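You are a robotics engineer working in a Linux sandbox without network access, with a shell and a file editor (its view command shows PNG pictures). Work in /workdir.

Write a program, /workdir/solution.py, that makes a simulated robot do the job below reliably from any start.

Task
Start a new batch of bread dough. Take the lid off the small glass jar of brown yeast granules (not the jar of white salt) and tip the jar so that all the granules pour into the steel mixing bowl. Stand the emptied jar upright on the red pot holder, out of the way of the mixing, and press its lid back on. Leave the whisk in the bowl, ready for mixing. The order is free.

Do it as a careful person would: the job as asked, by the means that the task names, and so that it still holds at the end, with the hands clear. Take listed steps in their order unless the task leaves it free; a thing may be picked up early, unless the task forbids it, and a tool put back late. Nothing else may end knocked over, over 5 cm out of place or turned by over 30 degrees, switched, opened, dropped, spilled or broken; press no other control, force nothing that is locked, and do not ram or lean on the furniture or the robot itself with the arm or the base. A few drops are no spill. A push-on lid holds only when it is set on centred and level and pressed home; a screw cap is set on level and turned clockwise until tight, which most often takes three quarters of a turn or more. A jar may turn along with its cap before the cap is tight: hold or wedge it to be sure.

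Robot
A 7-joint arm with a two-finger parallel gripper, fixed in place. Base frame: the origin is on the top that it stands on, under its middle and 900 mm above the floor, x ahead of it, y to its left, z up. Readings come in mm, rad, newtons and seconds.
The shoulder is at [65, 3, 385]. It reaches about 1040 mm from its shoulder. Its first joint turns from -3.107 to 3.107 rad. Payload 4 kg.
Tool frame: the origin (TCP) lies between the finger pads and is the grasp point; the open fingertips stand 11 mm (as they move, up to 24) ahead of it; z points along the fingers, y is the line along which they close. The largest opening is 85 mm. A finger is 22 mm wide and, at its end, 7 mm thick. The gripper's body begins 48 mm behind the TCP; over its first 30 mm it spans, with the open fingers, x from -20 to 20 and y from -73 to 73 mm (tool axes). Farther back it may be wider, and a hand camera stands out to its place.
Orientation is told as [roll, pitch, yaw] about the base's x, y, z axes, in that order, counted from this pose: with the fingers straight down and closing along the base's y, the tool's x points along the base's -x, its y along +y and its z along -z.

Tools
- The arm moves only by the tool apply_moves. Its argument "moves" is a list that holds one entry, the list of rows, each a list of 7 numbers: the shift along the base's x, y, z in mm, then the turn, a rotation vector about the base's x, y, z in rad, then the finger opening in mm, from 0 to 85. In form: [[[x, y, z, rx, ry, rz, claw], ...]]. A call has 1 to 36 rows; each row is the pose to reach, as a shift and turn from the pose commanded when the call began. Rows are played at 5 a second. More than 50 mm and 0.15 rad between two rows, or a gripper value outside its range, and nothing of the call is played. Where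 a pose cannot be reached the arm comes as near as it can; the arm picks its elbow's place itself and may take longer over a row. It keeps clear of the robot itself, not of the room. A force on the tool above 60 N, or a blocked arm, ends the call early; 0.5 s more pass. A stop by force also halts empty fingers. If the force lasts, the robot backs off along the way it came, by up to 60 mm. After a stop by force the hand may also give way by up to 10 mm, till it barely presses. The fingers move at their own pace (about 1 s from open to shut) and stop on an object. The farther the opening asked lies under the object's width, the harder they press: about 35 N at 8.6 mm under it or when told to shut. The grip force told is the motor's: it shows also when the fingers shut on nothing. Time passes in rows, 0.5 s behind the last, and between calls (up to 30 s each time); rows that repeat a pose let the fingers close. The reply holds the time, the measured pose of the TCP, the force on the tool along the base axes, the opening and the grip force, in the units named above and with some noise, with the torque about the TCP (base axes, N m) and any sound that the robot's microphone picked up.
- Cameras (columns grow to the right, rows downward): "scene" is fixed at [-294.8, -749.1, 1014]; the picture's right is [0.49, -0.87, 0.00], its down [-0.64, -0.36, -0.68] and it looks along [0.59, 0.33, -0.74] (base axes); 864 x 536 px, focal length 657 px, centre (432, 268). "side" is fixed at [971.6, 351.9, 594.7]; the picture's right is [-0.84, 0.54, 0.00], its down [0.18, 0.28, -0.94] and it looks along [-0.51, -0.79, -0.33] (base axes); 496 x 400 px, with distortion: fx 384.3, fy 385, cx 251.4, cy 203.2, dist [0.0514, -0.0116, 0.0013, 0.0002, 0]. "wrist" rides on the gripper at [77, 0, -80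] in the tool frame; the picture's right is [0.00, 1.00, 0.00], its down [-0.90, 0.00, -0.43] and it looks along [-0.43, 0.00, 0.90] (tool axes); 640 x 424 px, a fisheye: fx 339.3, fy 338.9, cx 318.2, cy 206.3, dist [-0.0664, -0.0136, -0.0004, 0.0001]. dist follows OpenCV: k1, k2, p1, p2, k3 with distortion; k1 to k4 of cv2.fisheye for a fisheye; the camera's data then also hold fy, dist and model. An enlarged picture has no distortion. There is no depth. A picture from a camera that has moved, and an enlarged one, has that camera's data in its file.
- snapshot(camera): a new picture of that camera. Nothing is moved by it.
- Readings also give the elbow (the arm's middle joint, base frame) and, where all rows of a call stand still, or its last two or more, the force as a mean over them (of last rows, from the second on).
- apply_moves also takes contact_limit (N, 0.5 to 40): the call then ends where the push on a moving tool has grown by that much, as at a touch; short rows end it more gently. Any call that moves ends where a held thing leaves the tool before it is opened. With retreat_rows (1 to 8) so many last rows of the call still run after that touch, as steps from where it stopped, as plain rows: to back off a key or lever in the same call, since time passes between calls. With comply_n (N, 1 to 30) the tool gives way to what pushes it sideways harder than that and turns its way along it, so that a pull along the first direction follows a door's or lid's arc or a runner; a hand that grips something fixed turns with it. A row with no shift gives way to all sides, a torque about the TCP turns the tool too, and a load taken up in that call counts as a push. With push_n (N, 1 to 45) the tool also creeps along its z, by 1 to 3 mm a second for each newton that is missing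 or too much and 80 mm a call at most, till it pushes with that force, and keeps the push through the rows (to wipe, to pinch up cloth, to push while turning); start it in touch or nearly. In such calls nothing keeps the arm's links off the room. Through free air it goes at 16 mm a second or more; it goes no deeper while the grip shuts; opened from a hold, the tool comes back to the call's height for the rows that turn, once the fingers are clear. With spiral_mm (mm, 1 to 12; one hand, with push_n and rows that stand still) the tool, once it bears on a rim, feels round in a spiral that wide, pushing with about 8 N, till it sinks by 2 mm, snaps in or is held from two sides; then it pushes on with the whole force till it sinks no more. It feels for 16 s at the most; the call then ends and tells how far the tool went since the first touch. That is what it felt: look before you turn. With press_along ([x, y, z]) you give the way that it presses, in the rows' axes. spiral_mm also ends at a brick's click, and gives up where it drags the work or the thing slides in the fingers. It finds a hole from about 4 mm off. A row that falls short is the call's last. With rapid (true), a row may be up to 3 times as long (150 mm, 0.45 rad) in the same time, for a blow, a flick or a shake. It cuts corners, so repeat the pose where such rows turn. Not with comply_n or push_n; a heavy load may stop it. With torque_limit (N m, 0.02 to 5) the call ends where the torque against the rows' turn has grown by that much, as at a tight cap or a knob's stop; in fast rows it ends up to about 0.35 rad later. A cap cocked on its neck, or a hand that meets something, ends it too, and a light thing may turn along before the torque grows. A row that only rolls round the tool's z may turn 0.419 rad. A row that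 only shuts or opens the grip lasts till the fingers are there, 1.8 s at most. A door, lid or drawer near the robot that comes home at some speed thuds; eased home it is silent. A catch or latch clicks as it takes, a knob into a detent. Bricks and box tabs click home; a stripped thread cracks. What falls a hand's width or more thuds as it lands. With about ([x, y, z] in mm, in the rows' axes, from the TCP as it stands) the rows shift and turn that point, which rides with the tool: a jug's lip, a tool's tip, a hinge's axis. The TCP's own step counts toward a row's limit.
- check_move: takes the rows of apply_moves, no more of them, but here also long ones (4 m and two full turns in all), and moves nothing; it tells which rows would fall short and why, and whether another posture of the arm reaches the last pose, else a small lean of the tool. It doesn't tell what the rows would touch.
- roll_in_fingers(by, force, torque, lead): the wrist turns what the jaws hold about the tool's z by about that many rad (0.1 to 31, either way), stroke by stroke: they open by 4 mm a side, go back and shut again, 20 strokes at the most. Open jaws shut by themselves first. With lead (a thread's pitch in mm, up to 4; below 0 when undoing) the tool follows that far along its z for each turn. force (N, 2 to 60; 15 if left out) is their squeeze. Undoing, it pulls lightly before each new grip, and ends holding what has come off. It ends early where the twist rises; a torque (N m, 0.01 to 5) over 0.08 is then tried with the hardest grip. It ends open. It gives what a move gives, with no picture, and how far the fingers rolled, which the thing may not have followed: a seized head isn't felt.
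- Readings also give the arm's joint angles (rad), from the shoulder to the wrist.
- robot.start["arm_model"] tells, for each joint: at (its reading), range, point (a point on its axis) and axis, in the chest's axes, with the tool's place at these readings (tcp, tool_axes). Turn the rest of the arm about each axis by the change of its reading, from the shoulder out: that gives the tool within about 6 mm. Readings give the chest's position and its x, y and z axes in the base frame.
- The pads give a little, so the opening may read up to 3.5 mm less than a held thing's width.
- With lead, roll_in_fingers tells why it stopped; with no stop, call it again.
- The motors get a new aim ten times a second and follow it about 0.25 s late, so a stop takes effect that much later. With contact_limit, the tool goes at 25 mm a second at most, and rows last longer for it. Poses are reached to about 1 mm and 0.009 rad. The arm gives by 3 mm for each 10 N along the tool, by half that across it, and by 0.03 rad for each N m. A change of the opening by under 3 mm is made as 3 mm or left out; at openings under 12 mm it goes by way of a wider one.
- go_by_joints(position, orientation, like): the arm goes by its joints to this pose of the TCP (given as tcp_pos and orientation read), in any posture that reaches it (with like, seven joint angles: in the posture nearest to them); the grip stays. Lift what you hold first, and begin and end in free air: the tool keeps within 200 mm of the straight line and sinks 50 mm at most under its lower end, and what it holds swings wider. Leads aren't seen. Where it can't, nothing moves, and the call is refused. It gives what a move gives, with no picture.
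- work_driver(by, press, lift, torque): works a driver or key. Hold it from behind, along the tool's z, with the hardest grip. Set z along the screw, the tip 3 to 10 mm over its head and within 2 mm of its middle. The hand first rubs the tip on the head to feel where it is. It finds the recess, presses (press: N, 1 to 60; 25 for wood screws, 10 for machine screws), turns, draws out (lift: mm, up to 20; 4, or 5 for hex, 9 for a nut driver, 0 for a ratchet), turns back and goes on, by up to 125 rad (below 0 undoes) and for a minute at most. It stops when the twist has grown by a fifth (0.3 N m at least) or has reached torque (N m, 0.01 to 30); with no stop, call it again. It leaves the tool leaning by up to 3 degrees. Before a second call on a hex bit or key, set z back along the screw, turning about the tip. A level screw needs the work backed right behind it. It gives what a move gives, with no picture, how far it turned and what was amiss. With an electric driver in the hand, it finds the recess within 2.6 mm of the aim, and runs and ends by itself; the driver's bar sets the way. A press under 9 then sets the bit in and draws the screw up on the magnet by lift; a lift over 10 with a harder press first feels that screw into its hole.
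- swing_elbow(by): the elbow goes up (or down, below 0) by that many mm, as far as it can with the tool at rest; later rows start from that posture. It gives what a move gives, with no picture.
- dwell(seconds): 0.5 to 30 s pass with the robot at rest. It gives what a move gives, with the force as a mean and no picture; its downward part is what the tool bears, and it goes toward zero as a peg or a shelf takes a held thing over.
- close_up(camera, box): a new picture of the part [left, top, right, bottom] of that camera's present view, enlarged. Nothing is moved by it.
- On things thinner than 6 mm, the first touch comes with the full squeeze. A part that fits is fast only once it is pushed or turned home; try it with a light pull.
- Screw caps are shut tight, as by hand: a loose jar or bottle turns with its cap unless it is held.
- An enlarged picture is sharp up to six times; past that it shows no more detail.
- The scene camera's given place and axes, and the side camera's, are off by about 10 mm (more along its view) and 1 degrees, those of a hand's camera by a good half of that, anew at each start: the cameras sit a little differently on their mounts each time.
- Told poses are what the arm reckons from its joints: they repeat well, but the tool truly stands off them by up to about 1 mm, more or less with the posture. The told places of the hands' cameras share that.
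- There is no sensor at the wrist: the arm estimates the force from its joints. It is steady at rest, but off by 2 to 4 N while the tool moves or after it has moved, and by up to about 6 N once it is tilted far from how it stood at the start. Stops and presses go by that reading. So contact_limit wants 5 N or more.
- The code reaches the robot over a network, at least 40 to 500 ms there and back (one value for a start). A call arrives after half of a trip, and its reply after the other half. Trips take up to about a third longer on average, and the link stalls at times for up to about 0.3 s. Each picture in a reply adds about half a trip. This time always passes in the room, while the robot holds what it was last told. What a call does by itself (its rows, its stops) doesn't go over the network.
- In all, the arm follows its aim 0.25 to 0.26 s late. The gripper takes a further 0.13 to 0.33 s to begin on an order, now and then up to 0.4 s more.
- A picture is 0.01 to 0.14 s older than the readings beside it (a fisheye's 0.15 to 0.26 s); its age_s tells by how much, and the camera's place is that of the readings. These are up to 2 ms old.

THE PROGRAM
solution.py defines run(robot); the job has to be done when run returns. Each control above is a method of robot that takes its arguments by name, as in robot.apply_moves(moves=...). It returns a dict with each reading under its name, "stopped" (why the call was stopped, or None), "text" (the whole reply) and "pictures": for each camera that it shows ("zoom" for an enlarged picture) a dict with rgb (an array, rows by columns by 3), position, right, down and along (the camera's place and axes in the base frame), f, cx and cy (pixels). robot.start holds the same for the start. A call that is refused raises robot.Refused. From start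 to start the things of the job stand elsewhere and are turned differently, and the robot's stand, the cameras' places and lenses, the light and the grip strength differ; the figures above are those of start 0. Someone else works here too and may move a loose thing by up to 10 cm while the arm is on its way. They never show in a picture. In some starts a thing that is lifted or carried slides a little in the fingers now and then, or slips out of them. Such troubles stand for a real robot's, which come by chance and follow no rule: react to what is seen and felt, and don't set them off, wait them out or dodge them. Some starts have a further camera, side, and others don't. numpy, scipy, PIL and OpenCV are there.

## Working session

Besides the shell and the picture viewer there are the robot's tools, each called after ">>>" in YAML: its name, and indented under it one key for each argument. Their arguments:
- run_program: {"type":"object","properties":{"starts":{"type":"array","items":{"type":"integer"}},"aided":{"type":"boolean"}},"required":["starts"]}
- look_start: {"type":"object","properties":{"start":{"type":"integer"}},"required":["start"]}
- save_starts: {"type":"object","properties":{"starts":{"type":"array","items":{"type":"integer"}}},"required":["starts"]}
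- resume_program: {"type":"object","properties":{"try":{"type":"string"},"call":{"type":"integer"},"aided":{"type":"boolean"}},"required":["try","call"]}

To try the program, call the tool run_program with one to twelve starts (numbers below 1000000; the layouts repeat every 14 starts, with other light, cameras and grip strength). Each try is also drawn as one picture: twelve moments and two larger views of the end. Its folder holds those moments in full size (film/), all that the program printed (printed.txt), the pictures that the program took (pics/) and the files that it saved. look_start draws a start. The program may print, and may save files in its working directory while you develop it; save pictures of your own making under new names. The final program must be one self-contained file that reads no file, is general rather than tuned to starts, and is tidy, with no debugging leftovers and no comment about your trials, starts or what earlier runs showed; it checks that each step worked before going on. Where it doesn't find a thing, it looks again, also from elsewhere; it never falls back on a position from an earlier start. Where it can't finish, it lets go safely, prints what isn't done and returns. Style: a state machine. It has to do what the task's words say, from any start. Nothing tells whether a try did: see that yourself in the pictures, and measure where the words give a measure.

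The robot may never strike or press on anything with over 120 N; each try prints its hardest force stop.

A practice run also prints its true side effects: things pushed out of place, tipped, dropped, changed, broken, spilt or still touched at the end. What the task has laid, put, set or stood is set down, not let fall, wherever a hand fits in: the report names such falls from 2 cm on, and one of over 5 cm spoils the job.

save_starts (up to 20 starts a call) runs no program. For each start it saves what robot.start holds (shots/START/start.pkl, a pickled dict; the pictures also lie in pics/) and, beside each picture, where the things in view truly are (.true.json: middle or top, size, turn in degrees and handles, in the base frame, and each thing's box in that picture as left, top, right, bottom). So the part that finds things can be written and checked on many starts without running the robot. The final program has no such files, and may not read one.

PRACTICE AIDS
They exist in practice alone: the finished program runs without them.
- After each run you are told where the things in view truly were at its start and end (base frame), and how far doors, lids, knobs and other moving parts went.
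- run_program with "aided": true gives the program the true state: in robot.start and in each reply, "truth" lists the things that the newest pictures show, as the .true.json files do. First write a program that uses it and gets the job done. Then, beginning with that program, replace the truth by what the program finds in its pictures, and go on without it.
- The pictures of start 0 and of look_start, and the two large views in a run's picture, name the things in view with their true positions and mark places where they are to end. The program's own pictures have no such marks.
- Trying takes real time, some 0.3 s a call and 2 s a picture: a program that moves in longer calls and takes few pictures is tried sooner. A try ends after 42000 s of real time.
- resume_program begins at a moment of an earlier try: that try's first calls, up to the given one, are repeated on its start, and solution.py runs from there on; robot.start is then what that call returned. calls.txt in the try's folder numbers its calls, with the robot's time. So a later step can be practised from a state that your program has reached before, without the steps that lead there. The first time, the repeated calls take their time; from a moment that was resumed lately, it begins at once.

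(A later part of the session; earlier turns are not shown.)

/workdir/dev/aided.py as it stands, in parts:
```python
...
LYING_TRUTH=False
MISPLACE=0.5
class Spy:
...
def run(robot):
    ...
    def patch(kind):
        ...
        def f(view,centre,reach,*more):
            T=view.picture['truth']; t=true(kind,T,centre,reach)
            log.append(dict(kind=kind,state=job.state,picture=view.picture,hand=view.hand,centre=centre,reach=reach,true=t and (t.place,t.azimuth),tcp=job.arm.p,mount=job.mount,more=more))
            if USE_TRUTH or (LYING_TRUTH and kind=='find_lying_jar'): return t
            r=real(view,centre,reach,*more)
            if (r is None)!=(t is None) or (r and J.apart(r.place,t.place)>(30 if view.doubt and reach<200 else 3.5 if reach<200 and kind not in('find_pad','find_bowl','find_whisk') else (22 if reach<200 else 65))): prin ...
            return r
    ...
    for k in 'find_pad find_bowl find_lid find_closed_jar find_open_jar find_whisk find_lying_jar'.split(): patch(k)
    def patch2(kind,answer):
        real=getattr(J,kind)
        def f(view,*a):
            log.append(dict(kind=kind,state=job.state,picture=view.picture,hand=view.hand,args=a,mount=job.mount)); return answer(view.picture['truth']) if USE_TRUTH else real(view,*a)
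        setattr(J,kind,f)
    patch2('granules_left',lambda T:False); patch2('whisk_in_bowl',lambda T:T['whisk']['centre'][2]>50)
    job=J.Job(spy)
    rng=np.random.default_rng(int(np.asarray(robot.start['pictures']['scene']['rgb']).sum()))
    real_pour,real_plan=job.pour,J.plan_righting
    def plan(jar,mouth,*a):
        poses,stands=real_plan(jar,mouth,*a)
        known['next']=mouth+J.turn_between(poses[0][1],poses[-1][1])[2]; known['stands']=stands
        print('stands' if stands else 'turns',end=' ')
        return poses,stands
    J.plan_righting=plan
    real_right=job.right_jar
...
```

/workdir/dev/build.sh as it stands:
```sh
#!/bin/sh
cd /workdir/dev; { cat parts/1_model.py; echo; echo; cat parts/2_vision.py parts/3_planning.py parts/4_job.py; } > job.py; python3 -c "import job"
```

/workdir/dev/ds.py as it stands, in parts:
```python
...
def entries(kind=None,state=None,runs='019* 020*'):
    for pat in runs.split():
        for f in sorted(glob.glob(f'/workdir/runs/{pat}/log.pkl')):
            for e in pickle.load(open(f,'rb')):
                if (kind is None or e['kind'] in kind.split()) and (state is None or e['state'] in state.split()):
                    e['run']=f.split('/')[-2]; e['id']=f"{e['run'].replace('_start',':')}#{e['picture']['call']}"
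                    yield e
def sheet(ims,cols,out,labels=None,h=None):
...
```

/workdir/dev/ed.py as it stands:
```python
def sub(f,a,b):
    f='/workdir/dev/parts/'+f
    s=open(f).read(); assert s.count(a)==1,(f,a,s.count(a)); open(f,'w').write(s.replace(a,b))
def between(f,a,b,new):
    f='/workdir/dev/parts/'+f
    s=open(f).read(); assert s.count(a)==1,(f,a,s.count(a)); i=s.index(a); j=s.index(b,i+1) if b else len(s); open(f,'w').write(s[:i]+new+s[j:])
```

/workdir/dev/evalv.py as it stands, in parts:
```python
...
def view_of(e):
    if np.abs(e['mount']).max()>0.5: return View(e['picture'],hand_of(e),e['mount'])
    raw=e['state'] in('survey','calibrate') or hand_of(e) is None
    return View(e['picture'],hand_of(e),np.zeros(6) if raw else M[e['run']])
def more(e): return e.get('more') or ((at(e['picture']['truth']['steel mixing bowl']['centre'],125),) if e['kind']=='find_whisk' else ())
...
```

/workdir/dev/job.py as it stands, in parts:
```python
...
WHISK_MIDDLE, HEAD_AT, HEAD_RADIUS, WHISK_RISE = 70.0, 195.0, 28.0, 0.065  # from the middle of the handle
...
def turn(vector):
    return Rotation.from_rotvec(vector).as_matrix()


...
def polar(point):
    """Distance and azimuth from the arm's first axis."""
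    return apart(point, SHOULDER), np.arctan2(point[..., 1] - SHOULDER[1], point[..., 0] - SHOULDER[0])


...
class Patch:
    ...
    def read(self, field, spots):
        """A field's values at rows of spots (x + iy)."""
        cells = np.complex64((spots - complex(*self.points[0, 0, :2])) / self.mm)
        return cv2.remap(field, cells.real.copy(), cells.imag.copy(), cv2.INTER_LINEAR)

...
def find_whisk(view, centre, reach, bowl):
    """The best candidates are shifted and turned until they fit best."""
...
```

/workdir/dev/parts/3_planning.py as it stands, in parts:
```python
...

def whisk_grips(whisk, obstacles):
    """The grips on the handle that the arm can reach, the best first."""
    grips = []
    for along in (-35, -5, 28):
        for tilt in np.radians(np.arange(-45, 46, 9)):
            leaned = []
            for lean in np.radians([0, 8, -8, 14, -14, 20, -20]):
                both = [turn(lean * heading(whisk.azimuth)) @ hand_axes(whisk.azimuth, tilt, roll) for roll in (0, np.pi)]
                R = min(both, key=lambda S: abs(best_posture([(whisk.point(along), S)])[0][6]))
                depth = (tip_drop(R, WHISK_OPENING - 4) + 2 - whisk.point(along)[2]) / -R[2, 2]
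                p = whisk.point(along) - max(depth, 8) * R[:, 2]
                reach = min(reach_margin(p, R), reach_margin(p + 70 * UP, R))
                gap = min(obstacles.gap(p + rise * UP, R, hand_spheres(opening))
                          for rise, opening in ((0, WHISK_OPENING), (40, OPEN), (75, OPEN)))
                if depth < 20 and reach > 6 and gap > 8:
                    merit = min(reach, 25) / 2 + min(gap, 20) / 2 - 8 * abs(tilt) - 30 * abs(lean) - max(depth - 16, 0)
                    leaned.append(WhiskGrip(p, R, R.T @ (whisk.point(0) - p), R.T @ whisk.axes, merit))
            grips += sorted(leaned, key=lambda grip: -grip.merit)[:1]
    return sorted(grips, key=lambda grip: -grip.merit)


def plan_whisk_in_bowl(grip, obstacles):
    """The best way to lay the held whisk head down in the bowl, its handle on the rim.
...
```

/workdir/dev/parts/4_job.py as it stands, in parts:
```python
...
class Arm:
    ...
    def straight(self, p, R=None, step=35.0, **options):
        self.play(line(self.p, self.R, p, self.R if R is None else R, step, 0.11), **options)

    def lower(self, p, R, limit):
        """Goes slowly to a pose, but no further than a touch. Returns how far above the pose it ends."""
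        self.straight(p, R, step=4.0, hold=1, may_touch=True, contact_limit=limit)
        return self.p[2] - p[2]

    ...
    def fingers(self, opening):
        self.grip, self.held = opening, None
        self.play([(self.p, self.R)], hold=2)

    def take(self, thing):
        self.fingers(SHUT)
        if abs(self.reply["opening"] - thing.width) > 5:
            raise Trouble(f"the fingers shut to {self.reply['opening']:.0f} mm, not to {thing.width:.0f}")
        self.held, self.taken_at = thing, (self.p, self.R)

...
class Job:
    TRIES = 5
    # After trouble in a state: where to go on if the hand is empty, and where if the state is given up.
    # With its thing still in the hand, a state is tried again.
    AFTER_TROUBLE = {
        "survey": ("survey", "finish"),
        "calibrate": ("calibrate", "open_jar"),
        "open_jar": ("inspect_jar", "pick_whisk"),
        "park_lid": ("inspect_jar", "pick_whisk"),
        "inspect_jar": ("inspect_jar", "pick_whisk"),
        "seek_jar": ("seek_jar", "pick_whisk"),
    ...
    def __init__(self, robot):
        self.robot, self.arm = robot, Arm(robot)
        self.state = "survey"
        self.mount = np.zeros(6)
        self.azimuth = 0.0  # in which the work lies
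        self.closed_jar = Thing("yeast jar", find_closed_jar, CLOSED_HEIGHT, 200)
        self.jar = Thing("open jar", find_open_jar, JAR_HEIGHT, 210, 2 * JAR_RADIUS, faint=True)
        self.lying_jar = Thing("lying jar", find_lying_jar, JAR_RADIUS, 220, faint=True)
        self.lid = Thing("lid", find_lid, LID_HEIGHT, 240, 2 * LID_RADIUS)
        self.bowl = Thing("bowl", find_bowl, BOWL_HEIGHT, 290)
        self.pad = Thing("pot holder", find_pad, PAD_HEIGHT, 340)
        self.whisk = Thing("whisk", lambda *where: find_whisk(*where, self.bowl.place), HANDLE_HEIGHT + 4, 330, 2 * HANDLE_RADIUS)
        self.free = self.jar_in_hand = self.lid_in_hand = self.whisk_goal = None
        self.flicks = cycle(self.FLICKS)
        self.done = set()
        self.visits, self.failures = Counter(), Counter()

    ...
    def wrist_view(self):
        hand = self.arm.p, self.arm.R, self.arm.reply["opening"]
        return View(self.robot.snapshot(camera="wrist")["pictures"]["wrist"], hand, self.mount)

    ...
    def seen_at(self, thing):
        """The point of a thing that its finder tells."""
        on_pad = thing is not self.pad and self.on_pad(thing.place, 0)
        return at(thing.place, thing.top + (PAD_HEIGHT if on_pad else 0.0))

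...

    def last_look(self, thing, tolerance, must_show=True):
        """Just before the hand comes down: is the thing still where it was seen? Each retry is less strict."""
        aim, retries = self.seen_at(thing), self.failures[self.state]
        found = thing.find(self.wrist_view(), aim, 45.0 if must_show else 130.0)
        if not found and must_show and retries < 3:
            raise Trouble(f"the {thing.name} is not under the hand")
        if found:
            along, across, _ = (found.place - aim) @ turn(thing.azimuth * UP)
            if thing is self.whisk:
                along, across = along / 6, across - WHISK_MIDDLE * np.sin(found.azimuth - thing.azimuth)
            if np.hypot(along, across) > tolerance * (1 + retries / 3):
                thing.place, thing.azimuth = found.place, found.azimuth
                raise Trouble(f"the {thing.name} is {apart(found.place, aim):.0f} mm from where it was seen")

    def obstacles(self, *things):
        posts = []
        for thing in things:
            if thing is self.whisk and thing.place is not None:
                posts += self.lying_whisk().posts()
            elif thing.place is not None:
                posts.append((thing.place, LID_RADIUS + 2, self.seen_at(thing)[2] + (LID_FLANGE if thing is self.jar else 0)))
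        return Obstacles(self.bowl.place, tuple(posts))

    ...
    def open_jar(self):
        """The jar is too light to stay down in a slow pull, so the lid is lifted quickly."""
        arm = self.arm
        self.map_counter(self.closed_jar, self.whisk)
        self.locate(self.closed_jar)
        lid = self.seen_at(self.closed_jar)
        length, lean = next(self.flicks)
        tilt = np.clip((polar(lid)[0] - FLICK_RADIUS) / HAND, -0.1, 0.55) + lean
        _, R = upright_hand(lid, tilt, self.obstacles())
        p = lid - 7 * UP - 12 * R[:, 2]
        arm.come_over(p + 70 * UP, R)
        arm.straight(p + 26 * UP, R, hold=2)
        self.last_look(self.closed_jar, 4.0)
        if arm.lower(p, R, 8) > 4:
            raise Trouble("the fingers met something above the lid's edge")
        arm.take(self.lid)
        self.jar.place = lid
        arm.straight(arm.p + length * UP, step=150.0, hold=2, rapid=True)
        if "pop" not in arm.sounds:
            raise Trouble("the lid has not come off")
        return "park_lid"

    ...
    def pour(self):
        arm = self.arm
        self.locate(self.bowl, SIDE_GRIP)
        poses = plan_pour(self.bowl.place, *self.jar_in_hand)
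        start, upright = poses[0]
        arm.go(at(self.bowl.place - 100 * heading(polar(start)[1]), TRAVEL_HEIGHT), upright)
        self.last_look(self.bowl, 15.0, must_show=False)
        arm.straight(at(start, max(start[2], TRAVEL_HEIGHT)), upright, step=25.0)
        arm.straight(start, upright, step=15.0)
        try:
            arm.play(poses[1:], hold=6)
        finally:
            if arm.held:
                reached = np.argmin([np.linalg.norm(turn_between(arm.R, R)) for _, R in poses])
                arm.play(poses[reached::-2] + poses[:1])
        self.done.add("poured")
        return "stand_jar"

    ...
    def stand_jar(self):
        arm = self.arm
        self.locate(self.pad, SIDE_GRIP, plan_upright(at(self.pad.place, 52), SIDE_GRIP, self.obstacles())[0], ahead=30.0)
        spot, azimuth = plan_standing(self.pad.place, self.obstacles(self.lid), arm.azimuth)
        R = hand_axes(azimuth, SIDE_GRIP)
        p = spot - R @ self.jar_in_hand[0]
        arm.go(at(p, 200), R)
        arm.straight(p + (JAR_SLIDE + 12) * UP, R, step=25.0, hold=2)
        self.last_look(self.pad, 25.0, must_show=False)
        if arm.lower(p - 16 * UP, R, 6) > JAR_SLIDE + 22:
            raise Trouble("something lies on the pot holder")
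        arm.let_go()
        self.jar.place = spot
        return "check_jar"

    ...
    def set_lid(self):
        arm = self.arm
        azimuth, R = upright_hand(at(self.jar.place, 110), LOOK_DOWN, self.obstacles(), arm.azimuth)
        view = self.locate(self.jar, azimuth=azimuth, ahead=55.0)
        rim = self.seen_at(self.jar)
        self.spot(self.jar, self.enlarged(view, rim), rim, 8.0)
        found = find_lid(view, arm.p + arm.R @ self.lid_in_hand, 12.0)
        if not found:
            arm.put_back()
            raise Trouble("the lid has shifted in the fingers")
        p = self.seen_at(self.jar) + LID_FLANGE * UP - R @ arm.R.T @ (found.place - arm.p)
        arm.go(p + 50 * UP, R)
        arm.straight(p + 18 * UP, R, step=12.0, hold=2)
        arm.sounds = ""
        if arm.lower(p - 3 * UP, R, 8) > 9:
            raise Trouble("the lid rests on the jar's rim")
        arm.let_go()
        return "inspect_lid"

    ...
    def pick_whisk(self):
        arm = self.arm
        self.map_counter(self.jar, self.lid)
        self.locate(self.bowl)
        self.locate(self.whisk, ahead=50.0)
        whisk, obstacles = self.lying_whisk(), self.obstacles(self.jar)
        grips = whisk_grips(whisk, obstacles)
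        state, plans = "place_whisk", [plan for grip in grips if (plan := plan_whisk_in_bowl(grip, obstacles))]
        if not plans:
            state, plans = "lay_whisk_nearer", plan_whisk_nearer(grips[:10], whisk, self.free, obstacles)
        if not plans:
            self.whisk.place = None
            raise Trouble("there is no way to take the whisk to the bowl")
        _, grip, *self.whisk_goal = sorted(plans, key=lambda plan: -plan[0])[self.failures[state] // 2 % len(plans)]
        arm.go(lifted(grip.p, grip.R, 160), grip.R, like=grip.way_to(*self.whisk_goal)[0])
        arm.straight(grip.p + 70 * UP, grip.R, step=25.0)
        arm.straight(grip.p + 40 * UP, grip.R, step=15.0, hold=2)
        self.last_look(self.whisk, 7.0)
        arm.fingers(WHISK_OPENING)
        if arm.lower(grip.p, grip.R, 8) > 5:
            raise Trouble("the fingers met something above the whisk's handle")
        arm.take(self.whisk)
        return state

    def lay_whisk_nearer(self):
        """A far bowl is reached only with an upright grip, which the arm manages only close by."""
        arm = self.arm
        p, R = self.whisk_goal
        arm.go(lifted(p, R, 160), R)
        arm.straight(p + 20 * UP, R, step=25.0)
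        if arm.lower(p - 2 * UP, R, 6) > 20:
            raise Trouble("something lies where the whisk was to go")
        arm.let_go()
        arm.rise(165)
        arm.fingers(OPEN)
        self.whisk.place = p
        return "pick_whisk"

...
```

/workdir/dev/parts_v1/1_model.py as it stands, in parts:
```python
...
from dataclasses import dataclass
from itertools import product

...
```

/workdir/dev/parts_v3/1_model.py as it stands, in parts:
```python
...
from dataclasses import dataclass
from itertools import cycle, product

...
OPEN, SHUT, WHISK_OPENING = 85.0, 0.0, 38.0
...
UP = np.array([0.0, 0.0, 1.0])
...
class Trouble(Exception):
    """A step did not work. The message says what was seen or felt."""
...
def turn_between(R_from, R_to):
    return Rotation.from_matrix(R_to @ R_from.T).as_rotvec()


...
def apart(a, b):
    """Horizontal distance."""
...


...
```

```bash
cd /workdir/dev; export PYTHONPATH=.:$PYTHONPATH; cat > /tmp/e3.py <<'EOF'
from ed import *
# whisk grips
sub('3_planning.py','''def whisk_grips(whisk, obstacles):
    """The grips on the handle that the arm can reach, the best first."""
    grips = []
    for along in (-35, -5, 28):''','''def whisk_grips(whisk, obstacles, blocked):
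    """The grips on the handle that the arm can reach, the best first. They keep well away from blocked ones."""
    grips = []
    for along in (-35, -5, 28, 46) if blocked else (-35, -5, 28):''')
sub('3_planning.py','''    return sorted(grips, key=lambda grip: -grip.merit)


def plan_whisk_in_bowl''','''    away = [min([60] + [apart(grip.p, old.p) + 10 * np.linalg.norm(turn_between(grip.R, old.R)) for old in blocked])
            for grip in grips]
    return sorted((grip for grip, mm in zip(grips, away) if mm >= 0.7 * max(away)), key=lambda grip: -grip.merit)


def plan_whisk_in_bowl''')
sub('4_job.py','grips = whisk_grips(whisk, obstacles)','grips = whisk_grips(whisk, obstacles, self.blocked_grips)')
between('4_job.py','        arm.straight(grip.p + 70 * UP, grip.R, step=25.0)\n        arm.straight(grip.p + 40','        arm.take(self.whisk)','''        self.feel_toward(grip, 40)
        self.last_look(self.whisk, 7.0)
        arm.fingers(WHISK_OPENING)
        self.feel_toward(grip, 0)
''')
sub('4_job.py','''    def lay_whisk_nearer(self):''','''    def feel_toward(self, grip, above):
        """The whisk may lie close to things that the program does not know."""
        if self.arm.lower(grip.p + above * UP, grip.R, 8) > 5:
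            self.blocked_grips.append(grip)
            raise Trouble("the hand met something beside the whisk")

    def lay_whisk_nearer(self):''')
sub('4_job.py','''        self.flicks = cycle(self.FLICKS)
''','''        self.flicks, self.blocked_grips = 0, []
''')
sub('4_job.py','length, lean = next(self.flicks)','length, lean = self.FLICKS[self.flicks % len(self.FLICKS)]')
sub('4_job.py','''        self.jar.place = lid
        arm.straight(arm.p + length''','''        self.jar.place = lid
        self.flicks += 1
        arm.straight(arm.p + length''')
sub('1_model.py','from itertools import cycle, product','from itertools import product')
# pad, lid, bowl
sub('4_job.py','self.last_look(self.pad, 25.0, must_show=False)','self.last_look(self.pad, 25.0)')
sub('4_job.py','''        if arm.lower(p - 3 * UP, R, 8) > 9:
            raise Trouble("the lid rests on the jar's rim")
''','''        if arm.lower(p - 12 * UP, R, 8) > 18:
            raise Trouble("the lid rests on the jar's rim")
        if not arm.reply["stopped"]:
            raise Trouble("the jar is not under the lid")
''')
sub('4_job.py','''        arm.straight(start, upright, step=15.0)
''','''        arm.straight(start, upright, step=5.0, hold=2, contact_limit=12)
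        self.last_look(self.bowl, 15.0, must_show=False)
''')
EOF
python3 /tmp/e3.py; sh build.sh; sed -i 's/^MISPLACE=0.5/MISPLACE=0.0/' aided.py; cp aided.py ../solution.py; grep -n "" ../runs/034_start153/calls.txt | sed -n 244,250p
```

```text
244:244 498.2 s apply_moves
245:245 500.2 s apply_moves
246:246 504.4 s go_by_joints
247:247 505.7 s apply_moves
248:248 505.8 s snapshot
249:249 508.4 s go_by_joints
250:250 509.6 s apply_moves
```

```bash
cd /workdir/dev; export PYTHONPATH=.:$PYTHONPATH; python3 - <<'EOF'
s=open('aided.py').read()
s=s.replace("MISPLACE=0.0\n","MISPLACE=0.0\nPRESET=None\n")
s=s.replace("rng=np.random.default_rng(int(np.asarray(robot.start['pictures']['scene']['rgb']).sum()))","""rng=np.random.default_rng(int(robot.start['tcp_pos'][0]*10+robot.start['tcp_pos'][2]*1000))
    if PRESET:
        job.state=PRESET['state']; job.mount=np.array(PRESET['mount'])/[1,1,1,57.3,57.3,57.3]; job.done=set(PRESET['done'].split())
        for k,p in PRESET['places'].items(): getattr(job,k).place=J.at(p,getattr(job,k).top)
        job.azimuth=J.polar(job.closed_jar.place)[1]; job.arm.sounds='pop'""")
open('aided.py','w').write(s)
s=s.replace("PRESET=None","PRESET=dict(state='pick_whisk',mount=[1.4,-0.7,-4.1,-0.3,-0.5,0.3],done='poured stood closed',places=dict(closed_jar=(424,354),jar=(277,146),lid=(277,146),pad=(271,132),bowl=(686,678),whisk=(754,146)))")
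open('../solution.py','w').write(s)
EOF
```

```text
(no output)
```

>>> resume_program:
  try: "034_start153"
  call: 245
  aided: true

```text
start 153: the program ran to its end; ended at 683 s after 95 calls; force stops 0; side effects: none; picture: runs/035_start153/film.png
truly, at the start (base frame, mm): dried yeast jar middle [424.0, 354.0, 37.0], turned -135.0 degrees; steel mixing bowl middle [686.0, 678.0, 63.0], turned -44.0 degrees; pot holder middle [271.0, 132.0, 6.0], turned 127.0 degrees; whisk middle [750.0, 144.0, 27.0], turned 136.0 degrees
truly, at the end (base frame, mm): dried yeast jar middle [277.0, 146.0, 47.0], turned 83.0 degrees; steel mixing bowl middle [683.0, 678.0, 63.0], turned -43.0 degrees; pot holder middle [271.0, 132.0, 6.0], turned 127.0 degrees; whisk middle [724.0, 663.0, 102.0], turned 168.0 degrees; kitchen scale tare button middle [709.0, 402.0, 19.0], slid to -0.0 (shut 0.0, open 2.0); wooden spoon middle [901.0, 598.0, 8.0], turned 41.0 degrees; kitchen scale middle [810.0, 386.0, 9.0], turned -132.0 degrees
truly, parts that move: middle bench cupboard drawer slides from 0 (shut) to 475 (open) mm: 0 at the start, 0 to 0 on the way, 0 at the end; kitchen scale tare button slides from 0 (shut) to 2 (open) mm: -0 at the start, -0 to -0 on the way, -0 at the end; top left bench unit drawer slides from 0 (shut) to 475 (open) mm: 0 at the start, 0 to 0 on the way, 0 at the end; dial turns from 0 (shut) to 355 (open) degrees: 0 at the start, 0 to 0.3 on the way, 0.2 at the end; second left bench unit drawer slides from 0 (shut) to 475 (open) mm: 0 at the start, 0 to 0 on the way, 0 at the end
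pick_whis [18 z77.8 ] pick_whisk: the hand met something beside the whisk
pick_whis [37 z37.3 ] pick_whisk: the hand met something beside the whisk
pick_whis [56 z84.9 ] pick_whisk: the hand met something beside the whisk
pick_whis place_whi check_whi The job is done.
mount [ 1.4 -0.7 -4.1 -0.3 -0.5  0.3]
```

```bash
cd /workdir/dev; export PYTHONPATH=.:$PYTHONPATH; cat > /tmp/t5.py <<'EOF'
from evalv import *
ims=[];L=[]
for e in entries('find_whisk',None,'035*'):
    v=view_of(e); r=find_whisk(v,e['centre'],e['reach'],*more(e)); T=e['picture']['truth']['whisk']
    print(e['id'],e['tcp'],r and (r.place,np.degrees(r.azimuth)),T['centre'],T['yaw'],T['handles'])
    if e['tcp'][2]<150: ims.append(e['picture']['rgb']); L.append(e['id'])
sheet(ims[:4],2,'/tmp/v/a.png',L,380)
EOF
python3 /tmp/t5.py
```

```text
035:153#9 [671.1 128.7 242.9] (array([821.3, 200.8,  18. ]), np.float64(135.95661742382697)) [809.0, 203.0, 25.0] 135.0 [[872.0, 153.0, 14.0]]
035:153#11 [739.3 179.3 242.8] (array([824.8, 196.3,  18. ]), np.float64(137.16102874084999)) [809.0, 203.0, 25.0] 135.0 [[872.0, 153.0, 14.0]]
035:153#16 [848.  171.4  71.3] (array([818.7, 207.4,  18. ]), np.float64(136.3420739341742)) [809.0, 203.0, 25.0] 135.0 [[872.0, 153.0, 14.0]]
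035:153#30 [743.2 175.8 242.3] (array([827.1, 197.9,  18. ]), np.float64(137.27393953252945)) [809.0, 203.0, 25.0] 135.0 [[872.0, 153.0, 14.0]]
035:153#35 [837.1 187.2  70.7] (array([825.9, 193.1,  18. ]), np.float64(137.4614682991921)) [809.0, 203.0, 25.0] 135.0 [[872.0, 153.0, 14.0]]
035:153#49 [744.9 176.7 242.4] (array([826.9, 196.9,  18. ]), np.float64(137.37143573402346)) [809.0, 203.0, 25.0] 135.0 [[872.0, 153.0, 14.0]]
035:153#54 [873.9 150.6  71.3] (array([814.7, 206.8,  18. ]), np.float64(136.31000570354686)) [809.0, 203.0, 25.0] 135.0 [[872.0, 153.0, 14.0]]
035:153#68 [744.4 176.  242.4] (array([827.2, 196.8,  18. ]), np.float64(137.5339500782211)) [809.0, 203.0, 25.0] 135.0 [[872.0, 153.0, 14.0]]
035:153#72 [838.1 180.9  73.2] (array([826.3, 199.5,  18. ]), np.float64(136.46252969747275)) [809.0, 203.0, 25.0] 135.0 [[872.0, 153.0, 14.0]]
```

View /tmp/v/a.png

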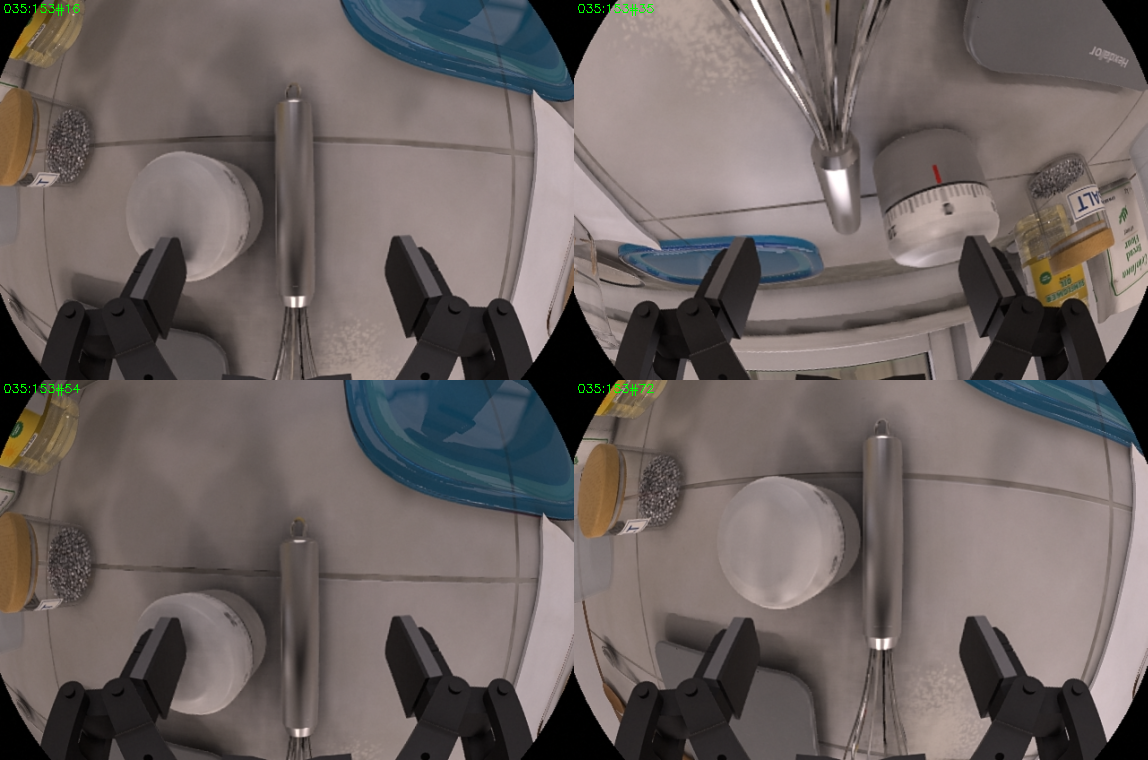

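```bash
cd /workdir/dev; export PYTHONPATH=.:$PYTHONPATH; cat > /tmp/t6.py <<'EOF'
from ds import *
import glob
n=0
for f in sorted(glob.glob('/workdir/runs/*/log.pkl')):
    try: L=pickle.load(open(f,'rb'))
    except Exception as ex: continue
    n+=1; last={}; out=[]
    for e in L:
        T=e['picture']['truth']
        for k in ('dried yeast jar','steel mixing bowl','pot holder','whisk'):
            if k in T:
                c=np.array(T[k]['centre'])
                if k in last:
                    d=np.hypot(*(c-last[k][0])[:2])
                    if 25<d<130 and abs(c[2]-last[k][0][2])<4 and c[2]<70: out.append((k,last[k][1],e['state'],e['picture']['call'],round(d)))
                last[k]=(c,e['state'])
    if out: print(f.split('/')[-2],out)
print(n)
EOF
python3 /tmp/t6.py
```

```text
020_start100 [('dried yeast jar', 'grip_jar', 'grip_jar', 50, 81)]
020_start105 [('steel mixing bowl', 'place_whisk', 'check_whisk', 154, 50)]
027_start99 [('dried yeast jar', 'grip_jar', 'grip_jar', 62, 84)]
030_start119 [('dried yeast jar', 'grip_jar', 'grip_jar', 63, 90)]
031_start127 [('dried yeast jar', 'grip_jar', 'seek_jar', 67, 26), ('dried yeast jar', 'right_jar', 'grip_jar', 90, 105), ('dried yeast jar', 'right_jar', 'grip_jar', 132, 117), ('dried yeast jar', 'grip_jar', 'seek_jar', 151, 29)]
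031_start128 [('dried yeast jar', 'grip_jar', 'seek_jar', 69, 29), ('dried yeast jar', 'right_jar', 'grip_jar', 92, 59), ('dried yeast jar', 'grip_jar', 'seek_jar', 111, 34), ('dried yeast jar', 'right_jar', 'grip_jar', 134, 60), ('dried yeast jar', 'grip_jar', 'seek_jar', 153, 30), ('dried yeast jar', 'right_jar', 'grip_jar', 176, 68)]
031_start131 [('dried yeast jar', 'grip_jar', 'seek_jar', 67, 27), ('dried yeast jar', 'right_jar', 'right_jar', 90, 92), ('dried yeast jar', 'right_jar', 'grip_jar', 111, 84), ('dried yeast jar', 'grip_jar', 'seek_jar', 130, 29), ('dried yeast jar', 'right_jar', 'grip_jar', 153, 74), ('dried yeast jar', 'grip_jar', 'seek_jar', 172, 28)]
031_start134 [('dried yeast jar', 'grip_jar', 'seek_jar', 69, 27), ('dried yeast jar', 'right_jar', 'grip_jar', 92, 76), ('dried yeast jar', 'grip_jar', 'seek_jar', 111, 27), ('dried yeast jar', 'right_jar', 'grip_jar', 173, 50), ('dried yeast jar', 'grip_jar', 'seek_jar', 192, 27), ('dried yeast jar', 'right_jar', 'grip_jar', 215, 97)]
032_start129 [('dried yeast jar', 'grip_jar', 'seek_jar', 69, 28), ('dried yeast jar', 'right_jar', 'grip_jar', 91, 41), ('dried yeast jar', 'grip_jar', 'seek_jar', 110, 29), ('dried yeast jar', 'right_jar', 'grip_jar', 132, 90)]
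032_start133 [('dried yeast jar', 'right_jar', 'right_jar', 90, 101), ('dried yeast jar', 'right_jar', 'grip_jar', 111, 91), ('dried yeast jar', 'right_jar', 'right_jar', 152, 78), ('dried yeast jar', 'right_jar', 'grip_jar', 172, 75)]
032_start135 [('dried yeast jar', 'grip_jar', 'seek_jar', 69, 28), ('dried yeast jar', 'right_jar', 'grip_jar', 92, 117), ('dried yeast jar', 'grip_jar', 'seek_jar', 111, 25), ('dried yeast jar', 'right_jar', 'grip_jar', 133, 69)]
032_start136 [('dried yeast jar', 'right_jar', 'grip_jar', 89, 84), ('dried yeast jar', 'grip_jar', 'seek_jar', 108, 28), ('dried yeast jar', 'right_jar', 'grip_jar', 130, 77)]
032_start139 [('dried yeast jar', 'grip_jar', 'seek_jar', 69, 27), ('dried yeast jar', 'grip_jar', 'seek_jar', 110, 28), ('dried yeast jar', 'right_jar', 'grip_jar', 132, 104)]
032_start140 [('dried yeast jar', 'grip_jar', 'seek_jar', 69, 28), ('dried yeast jar', 'right_jar', 'grip_jar', 91, 121), ('dried yeast jar', 'grip_jar', 'seek_jar', 110, 28), ('dried yeast jar', 'right_jar', 'grip_jar', 132, 109)]
034_start150 [('steel mixing bowl', 'open_jar', 'grip_jar', 51, 81)]
034_start153 [('whisk', 'pick_whisk', 'pick_whisk', 243, 79)]
034_start154 [('whisk', 'pick_whisk', 'pick_whisk', 229, 95)]
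75
```

```bash
cd /workdir/dev; export PYTHONPATH=.:$PYTHONPATH; cat > /tmp/e4.py <<'EOF'
from ed import *
sub('4_job.py','    TRIES = 5\n','    TRIES = 8\n')
sub('4_job.py','self.visits, self.failures = Counter(), Counter()','self.visits, self.failures, self.doubts = Counter(), Counter(), Counter()')
between('4_job.py','    def last_look(self, thing, tolerance, must_show=True):','    def obstacles(self','''    def last_look(self, thing, tolerance, must_show=True):
        """Just before the hand comes down: is the thing still where it was seen? After each doubt it is less strict."""
        aim, doubts = self.seen_at(thing), self.doubts[thing]
        found = thing.find(self.wrist_view(), aim, 45.0 if must_show else 130.0)
        if not found and must_show and doubts < 3:
            self.doubts[thing] += 1
            raise Trouble(f"the {thing.name} is not under the hand")
        if found:
            along, across, _ = (found.place - aim) @ turn(thing.azimuth * UP)
            if thing is self.whisk:
                along, across = along / 6, across - WHISK_MIDDLE * np.sin(found.azimuth - thing.azimuth)
            if np.hypot(along, across) > tolerance * (1 + doubts / 3):
                self.doubts[thing] += 1
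                thing.place, thing.azimuth = found.place, found.azimuth
                raise Trouble(f"the {thing.name} is {apart(found.place, aim):.0f} mm from where it was seen")

''')
s=open('aided.py').read()
s=s.replace("if (r is None)!=(t is None) or (r and","if (r is None)!=(t is None) and not (kind=='find_pad' and job.state in('open_jar','pick_whisk')) and reach!=80 or (r and t and reach!=45 and")
open('aided.py','w').write(s)
EOF
python3 /tmp/e4.py; sh build.sh; cp aided.py ../solution.py; python3 -c "
import random; random.seed(5)
print([14*random.randrange(1000,70000)+k for k in range(14)])"
```

```text
[482734, 671903, 67216, 868423, 471006, 109149, 301818, 221739, 696242, 874743, 466462, 712695, 201122, 471533]
```

>>> run_program:
  starts: [482734,671903,67216,868423,471006,109149,301818,221739]
  aided: true

```text
start 482734: the program ran to its end; ended at 402 s after 189 calls; force stops 0; side effects: none; picture: runs/036_start482734/film.png
truly, at the start (base frame, mm): dried yeast jar middle [424.0, -495.0, 37.0], turned 135.0 degrees; steel mixing bowl middle [720.0, -764.0, 63.0], turned -136.0 degrees; pot holder middle [135.0, -231.0, 6.0], turned 84.0 degrees; whisk middle [355.0, -704.0, 27.0], turned 55.0 degrees; lid middle [424.0, -495.0, 77.0], turned 135.0 degrees
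truly, at the end (base frame, mm): dried yeast jar middle [159.0, -257.0, 47.0], turned 59.0 degrees; steel mixing bowl middle [721.0, -763.0, 63.0], turned -136.0 degrees; pot holder middle [135.0, -231.0, 6.0], turned 84.0 degrees; whisk middle [675.0, -787.0, 96.0], turned 24.0 degrees; kitchen scale tare button middle [473.0, -780.0, 19.0], slid to -0.0 (shut 0.0, open 2.0); kitchen scale middle [456.0, -880.0, 9.0], turned 138.0 degrees; wooden spoon middle [668.0, -972.0, 8.0], turned -49.0 degrees
truly, parts that move: middle bench cupboard drawer slides from 0 (shut) to 475 (open) mm: 0 at the start, 0 to 0 on the way, 0 at the end; kitchen scale tare button slides from 0 (shut) to 2 (open) mm: -0 at the start, -0 to -0 on the way, -0 at the end; top left bench unit drawer slides from 0 (shut) to 475 (open) mm: 0 at the start, 0 to 0 on the way, 0 at the end; dial turns from 0 (shut) to 355 (open) degrees: 0 at the start, 0 to 0 on the way, 0 at the end; second left bench unit drawer slides from 0 (shut) to 475 (open) mm: 0 at the start, 0 to 0 on the way, 0 at the end
survey 
   DIFF 1 survey find_bowl 750.0 None [ 720. -764.  125.]
calibrate open_jar [41 z195.3 heard: pop] park_lid [44 z30.6 ] grip_jar pour stand_jar [83 z92.2 ] check_jar fetch_lid set_lid [109 z108.9 heard: snap] inspect_l press_lid [121 z126.0 ] pick_whis lay_whisk [147 z28.6 ] pick_whis place_whi check_whi The job is done.
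mount [ 3.9  1.  -7.6 -0.4 -0.4  0.4]

start 671903: the program ran to its end; ended at 320 s after 159 calls; force stops 0; side effects: none; picture: runs/036_start671903/film.png
truly, at the start (base frame, mm): dried yeast jar middle [700.0, 0.0, 37.0], turned 180.0 degrees; steel mixing bowl middle [971.0, 57.0, 63.0], turned -179.0 degrees; pot holder middle [342.0, 34.0, 6.0], turned 110.0 degrees; whisk middle [745.0, -229.0, 27.0], turned 180.0 degrees; lid middle [700.0, 0.0, 77.0], turned 180.0 degrees
truly, at the end (base frame, mm): dried yeast jar middle [350.0, 43.0, 47.0], turned 159.0 degrees; steel mixing bowl middle [971.0, 57.0, 63.0], turned -179.0 degrees; pot holder middle [342.0, 34.0, 6.0], turned 110.0 degrees; whisk middle [994.0, 29.0, 106.0], turned 124.0 degrees; kitchen scale tare button middle [936.0, -167.0, 19.0], slid to -0.0 (shut 0.0, open 2.0)
truly, parts that move: middle bench cupboard drawer slides from 0 (shut) to 475 (open) mm: 0 at the start, 0 to 0 on the way, 0 at the end; kitchen scale tare button slides from 0 (shut) to 2 (open) mm: -0 at the start, -0 to -0 on the way, -0 at the end; top left bench unit drawer slides from 0 (shut) to 475 (open) mm: 0 at the start, 0 to 0 on the way, 0 at the end; dial turns from 0 (shut) to 355 (open) degrees: 0 at the start, 0 to 0 on the way, 0 at the end; second left bench unit drawer slides from 0 (shut) to 475 (open) mm: 0 at the start, 0 to 0 on the way, 0 at the end
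survey calibrate open_jar [41 z194.8 heard: pop] park_lid [44 z30.4 ] grip_jar pour 
   DIFF 68 pour find_bowl 130.0 None [971.  57. 125.]
stand_jar [83 z51.0 ] check_jar fetch_lid set_lid [109 z109.6 heard: snap] inspect_l press_lid [119 z126.7 ] pick_whis place_whi check_whi The job is done.
mount [-1.4 -1.   3.5 -0.2  0.   0. ]

start 67216: the program ran to its end; ended at 341 s after 158 calls; force stops 0; side effects: none; picture: runs/036_start67216/film.png
truly, at the start (base frame, mm): dried yeast jar middle [700.0, 0.0, 37.0], turned 180.0 degrees; steel mixing bowl middle [992.0, 42.0, 63.0], turned -101.0 degrees; pot holder middle [293.0, -5.0, 6.0], turned -93.0 degrees; whisk middle [745.0, -230.0, 27.0], turned 180.0 degrees
truly, at the end (base frame, mm): dried yeast jar middle [280.0, 0.0, 47.0], turned 160.0 degrees; steel mixing bowl middle [992.0, 42.0, 63.0], turned -101.0 degrees; pot holder middle [293.0, -5.0, 6.0], turned -93.0 degrees; whisk middle [1035.0, 21.0, 102.0], turned 135.0 degrees; kitchen scale tare button middle [936.0, -167.0, 19.0], slid to -0.0 (shut 0.0, open 2.0); kitchen scale middle [995.0, -250.0, 9.0], turned -177.0 degrees
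truly, parts that move: middle bench cupboard drawer slides from 0 (shut) to 475 (open) mm: 0 at the start, 0 to 0 on the way, 0 at the end; kitchen scale tare button slides from 0 (shut) to 2 (open) mm: -0 at the start, -0 to -0 on the way, -0 at the end; top left bench unit drawer slides from 0 (shut) to 475 (open) mm: 0 at the start, 0 to 0 on the way, 0 at the end; dial turns from 0 (shut) to 355 (open) degrees: 0 at the start, 0 to 0 on the way, 0 at the end; second left bench unit drawer slides from 0 (shut) to 475 (open) mm: 0 at the start, 0 to 0 on the way, 0 at the end
survey 
   DIFF 4 survey find_pad 750.0 None [293.  -5.  12.]
calibrate open_jar [40 z194.1 heard: pop] park_lid [43 z30.1 ] grip_jar pour 
   DIFF 67 pour find_bowl 130.0 None [992.  42. 125.]
stand_jar [82 z51.9 ] check_jar fetch_lid set_lid [108 z110.1 heard: snap] inspect_l press_lid [118 z126.3 ] pick_whis place_whi check_whi The job is done.
mount [  7.2   0.8 -14.4  -0.1  -0.4   0.9]

start 868423: the program ran to its end; ended at 313 s after 161 calls; force stops 0; side effects: none; picture: runs/036_start868423/film.png
truly, at the start (base frame, mm): dried yeast jar middle [650.0, 0.0, 37.0], turned 180.0 degrees; steel mixing bowl middle [900.0, -10.0, 63.0], turned 180.0 degrees; pot holder middle [392.0, 30.0, 6.0], turned -157.0 degrees; whisk middle [695.0, -230.0, 27.0], turned 180.0 degrees; lid middle [650.0, 0.0, 77.0], turned 180.0 degrees
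truly, at the end (base frame, mm): dried yeast jar middle [387.0, 41.0, 47.0], turned 116.0 degrees; steel mixing bowl middle [900.0, -10.0, 63.0], turned 180.0 degrees; pot holder middle [392.0, 30.0, 6.0], turned -157.0 degrees; whisk middle [938.0, -49.0, 98.0], turned 127.0 degrees; kitchen scale tare button middle [886.0, -167.0, 19.0], slid to -0.0 (shut 0.0, open 2.0); kitchen scale middle [945.0, -250.0, 9.0], turned -177.0 degrees
truly, parts that move: middle bench cupboard drawer slides from 0 (shut) to 475 (open) mm: 0 at the start, 0 to 0 on the way, 0 at the end; kitchen scale tare button slides from 0 (shut) to 2 (open) mm: -0 at the start, -0 to -0 on the way, -0 at the end; top left bench unit drawer slides from 0 (shut) to 475 (open) mm: 0 at the start, 0 to 0 on the way, 0 at the end; dial turns from 0 (shut) to 355 (open) degrees: 0 at the start, 0 to 0 on the way, 0 at the end; second left bench unit drawer slides from 0 (shut) to 475 (open) mm: 0 at the start, 0 to 0 on the way, 0 at the end
survey calibrate open_jar [41 z194.5 heard: pop] park_lid [44 z30.9 ] grip_jar pour 
   DIFF 68 pour find_bowl 130.0 None [900. -10. 125.]
stand_jar [83 z50.5 ] check_jar fetch_lid set_lid [109 z110.8 ] inspect_l press_lid [121 z126.6 heard: snap] pick_whis place_whi check_whi The job is done.
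mount [-0.7  1.2  0.9  0.4 -0.1 -0.3]

start 471006: the program ran to its end; ended at 455 s after 239 calls; force stops 0; side effects: none; picture: runs/036_start471006/film.png
truly, at the start (base frame, mm): dried yeast jar middle [700.0, 0.0, 37.0], turned 180.0 degrees; steel mixing bowl middle [950.0, -10.0, 63.0], turned 180.0 degrees; pot holder middle [423.0, 21.0, 6.0], turned -147.0 degrees; whisk middle [745.0, -230.0, 27.0], turned 180.0 degrees; dough ball middle [381.0, -347.0, 28.0]; dough ball middle [439.0, -351.0, 25.0]
truly, at the end (base frame, mm): dried yeast jar middle [420.0, 30.0, 47.0], turned 125.0 degrees; steel mixing bowl middle [950.0, -10.0, 63.0], turned 180.0 degrees; pot holder middle [423.0, 21.0, 6.0], turned -147.0 degrees; whisk middle [988.0, -2.0, 100.0], turned -175.0 degrees; kitchen scale tare button middle [936.0, -167.0, 19.0], slid to -0.0 (shut 0.0, open 2.0); kitchen scale middle [995.0, -250.0, 9.0], turned -177.0 degrees
truly, parts that move: middle bench cupboard drawer slides from 0 (shut) to 475 (open) mm: 0 at the start, 0 to 0 on the way, 0 at the end; kitchen scale tare button slides from 0 (shut) to 2 (open) mm: -0 at the start, -0 to -0 on the way, -0 at the end; top left bench unit drawer slides from 0 (shut) to 475 (open) mm: 0 at the start, 0 to 0 on the way, 0 at the end; dial turns from 0 (shut) to 355 (open) degrees: 0 at the start, 0 to 0 on the way, 0 at the end; second left bench unit drawer slides from 0 (shut) to 475 (open) mm: 0 at the start, 0 to 0 on the way, 0 at the end
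survey calibrate open_jar [41 z194.7 heard: pop] park_lid [44 z30.6 ] grip_jar pour 
   DIFF 68 pour find_bowl 130.0 None [950. -10. 125.]
stand_jar [83 z60.3 ] check_jar fetch_lid set_lid [109 z110.5 heard: snap] inspect_l press_lid [117 z126.4 ] pick_whis place_whi 
  !! 138 apply_moves [785.4, -227.1, 96.9] [-0.4, 0.7, 1.0] 0.0 stopped in row 4: the held thing left the tool; the commanded pose is now the measured one 
place_whisk: the whisk has left the fingers
check_whi check_whisk: the whisk is not seen in the bowl
pick_whis place_whi 
  !! 164 apply_moves [795.1, -231.3, 97.2] [-1.1, 1.5, -2.4] 0.0 stopped in row 4: the held thing left the tool; the commanded pose is now the measured one 
place_whisk: the whisk has left the fingers
check_whi check_whisk: the whisk is not seen in the bowl
pick_whis place_whi 
  !! 192 apply_moves [802.5, -180.8, 96.4] [-1.7, -0.3, -3.8] 0.0 stopped in row 4: the held thing left the tool; the commanded pose is now the measured one 
place_whisk: the whisk has left the fingers
check_whi check_whisk: the whisk is not seen in the bowl
pick_whis place_whi check_whi The job is done.
mount [ 4.8 -2.9 -1.9  0.3 -0.4 -0.2]

start 109149: the program ran to its end; ended at 306 s after 157 calls; force stops 0; side effects: none; picture: runs/036_start109149/film.png
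truly, at the start (base frame, mm): dried yeast jar middle [750.0, 0.0, 37.0], turned 180.0 degrees; steel mixing bowl middle [952.0, 34.0, 63.0], turned 171.0 degrees; pot holder middle [325.0, 9.0, 6.0], turned -132.0 degrees; whisk middle [795.0, -230.0, 27.0], turned 180.0 degrees
truly, at the end (base frame, mm): dried yeast jar middle [316.0, 19.0, 47.0], turned 154.0 degrees; steel mixing bowl middle [952.0, 34.0, 63.0], turned 171.0 degrees; pot holder middle [325.0, 9.0, 6.0], turned -132.0 degrees; whisk middle [993.0, 35.0, 105.0], turned -179.0 degrees; kitchen scale tare button middle [986.0, -167.0, 19.0], slid to -0.0 (shut 0.0, open 2.0)
truly, parts that move: middle bench cupboard drawer slides from 0 (shut) to 475 (open) mm: 0 at the start, 0 to 0 on the way, 0 at the end; kitchen scale tare button slides from 0 (shut) to 2 (open) mm: -0 at the start, -0 to -0 on the way, -0 at the end; top left bench unit drawer slides from 0 (shut) to 475 (open) mm: 0 at the start, 0 to 0 on the way, 0 at the end; dial turns from 0 (shut) to 355 (open) degrees: 0 at the start, 0 to 0 on the way, 0 at the end; second left bench unit drawer slides from 0 (shut) to 475 (open) mm: 0 at the start, 0 to 0 on the way, 0 at the end
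survey calibrate open_jar [39 z193.4 heard: pop] park_lid [42 z28.9 ] grip_jar pour 
   DIFF 66 pour find_bowl 130.0 None [952.  34. 125.]
stand_jar [81 z50.5 ] check_jar fetch_lid set_lid [107 z109.3 heard: snap] inspect_l press_lid [117 z126.4 ] pick_whis place_whi check_whi The job is done.
mount [ 6.7 -3.1 -3.6 -0.1 -0.1 -0.1]

start 301818: the program ran to its end; ended at 407 s after 202 calls; force stops 0; side effects: none; picture: runs/036_start301818/film.png
truly, at the start (base frame, mm): dried yeast jar middle [750.0, 0.0, 37.0], turned 180.0 degrees; steel mixing bowl middle [1043.0, 25.0, 63.0], turned -173.0 degrees; pot holder middle [530.0, -35.0, 6.0], turned 74.0 degrees; whisk middle [795.0, -229.0, 27.0], turned 180.0 degrees; dough ball middle [371.0, -402.0, 28.0]; dough ball middle [431.0, -347.0, 28.0]; glass baking dish middle [425.0, -381.0, 32.0], turned 83.0 degrees; dough ball middle [438.0, -416.0, 27.0]; dough ball middle [352.0, -474.0, 27.0]; dough ball middle [489.0, -351.0, 25.0]; dough ball middle [416.0, -488.0, 27.0]; terry towel middle [462.0, -381.0, 3.0], its own corners [[788.0, -271.0, 7.0], [190.0, -235.0, 5.0], [147.0, -504.0, 6.0], [744.0, -541.0, 3.0]], 100% lying open; dough ball middle [469.0, -498.0, 25.0]
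truly, at the end (base frame, mm): dried yeast jar middle [539.0, -34.0, 47.0], turned 137.0 degrees; steel mixing bowl middle [1043.0, 25.0, 63.0], turned -173.0 degrees; pot holder middle [530.0, -35.0, 6.0], turned 74.0 degrees; whisk middle [1011.0, -14.0, 99.0], turned 41.0 degrees; kitchen scale tare button middle [986.0, -167.0, 19.0], slid to -0.0 (shut 0.0, open 2.0); kitchen scale middle [1045.0, -250.0, 9.0], turned -177.0 degrees
truly, parts that move: middle bench cupboard drawer slides from 0 (shut) to 475 (open) mm: 0 at the start, 0 to 0 on the way, 0 at the end; kitchen scale tare button slides from 0 (shut) to 2 (open) mm: -0 at the start, -0 to -0 on the way, -0 at the end; top left bench unit drawer slides from 0 (shut) to 475 (open) mm: 0 at the start, 0 to 0 on the way, 0 at the end; dial turns from 0 (shut) to 355 (open) degrees: 0 at the start, 0 to 0 on the way, 0 at the end
survey calibrate open_jar [40 z193.9 heard: pop] park_lid [43 z29.0 ] grip_jar pour 
  !! 58 apply_moves [744.0, -2.0, 110.5] [0.6, -2.1, -0.7] 59.2 stopped in row 4: the held thing left the tool; the commanded pose is now the measured one 
pour: the open jar has left the fingers
seek_jar grip_jar pour stand_jar [97 z52.4 ] check_jar fetch_lid set_lid [123 z111.1 ] inspect_l press_lid [131 z126.4 heard: snap] pick_whis lay_whisk [158 z31.5 ] pick_whis place_whi check_whi The job is done.
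mount [  3.6   0.  -13.4  -0.2  -0.3  -0.1]

start 221739: the program ran to its end; ended at 425 s after 195 calls; force stops 0; side effects: none; picture: runs/036_start221739/film.png
truly, at the start (base frame, mm): dried yeast jar middle [750.0, 0.0, 37.0], turned 180.0 degrees; steel mixing bowl middle [1053.0, 31.0, 63.0], turned -83.0 degrees; pot holder middle [449.0, 15.0, 6.0], turned 78.0 degrees; whisk middle [795.0, -230.0, 27.0], turned 180.0 degrees
truly, at the end (base frame, mm): dried yeast jar middle [460.0, 12.0, 47.0], turned 123.0 degrees; steel mixing bowl middle [1053.0, 31.0, 63.0], turned -83.0 degrees; pot holder middle [449.0, 15.0, 6.0], turned 78.0 degrees; whisk middle [1021.0, -7.0, 100.0], turned 49.0 degrees; kitchen scale tare button middle [986.0, -167.0, 19.0], slid to -0.0 (shut 0.0, open 2.0); kitchen scale middle [1045.0, -250.0, 9.0], turned -177.0 degrees
truly, parts that move: middle bench cupboard drawer slides from 0 (shut) to 475 (open) mm: 0 at the start, 0 to 0 on the way, 0 at the end; kitchen scale tare button slides from 0 (shut) to 2 (open) mm: -0 at the start, -0 to -0 on the way, -0 at the end; top left bench unit drawer slides from 0 (shut) to 475 (open) mm: 0 at the start, 0 to 0 on the way, 0 at the end; dial turns from 0 (shut) to 355 (open) degrees: 0 at the start, 0 to 0 on the way, 0 at the end; second left bench unit drawer slides from 0 (shut) to 475 (open) mm: 0 at the start, 0 to 0 on the way, 0 at the end
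survey calibrate open_jar [39 z193.4 heard: pop] park_lid [42 z29.6 ] grip_jar pour stand_jar [81 z55.3 ] check_jar fetch_lid set_lid [107 z115.5 ] inspect_l press_lid [115 z131.5 ] press_lid: the lid has not snapped in
inspect_l press_lid [124 z126.0 heard: snap] pick_whis lay_whisk pick_whis place_whi 
   DIFF 182 place_whisk find_bowl 130.0 None [1053.   31.  125.]
check_whi The job is done.
mount [-3.6 -4.6 -2.2 -0.3  0.2  0.5]
```

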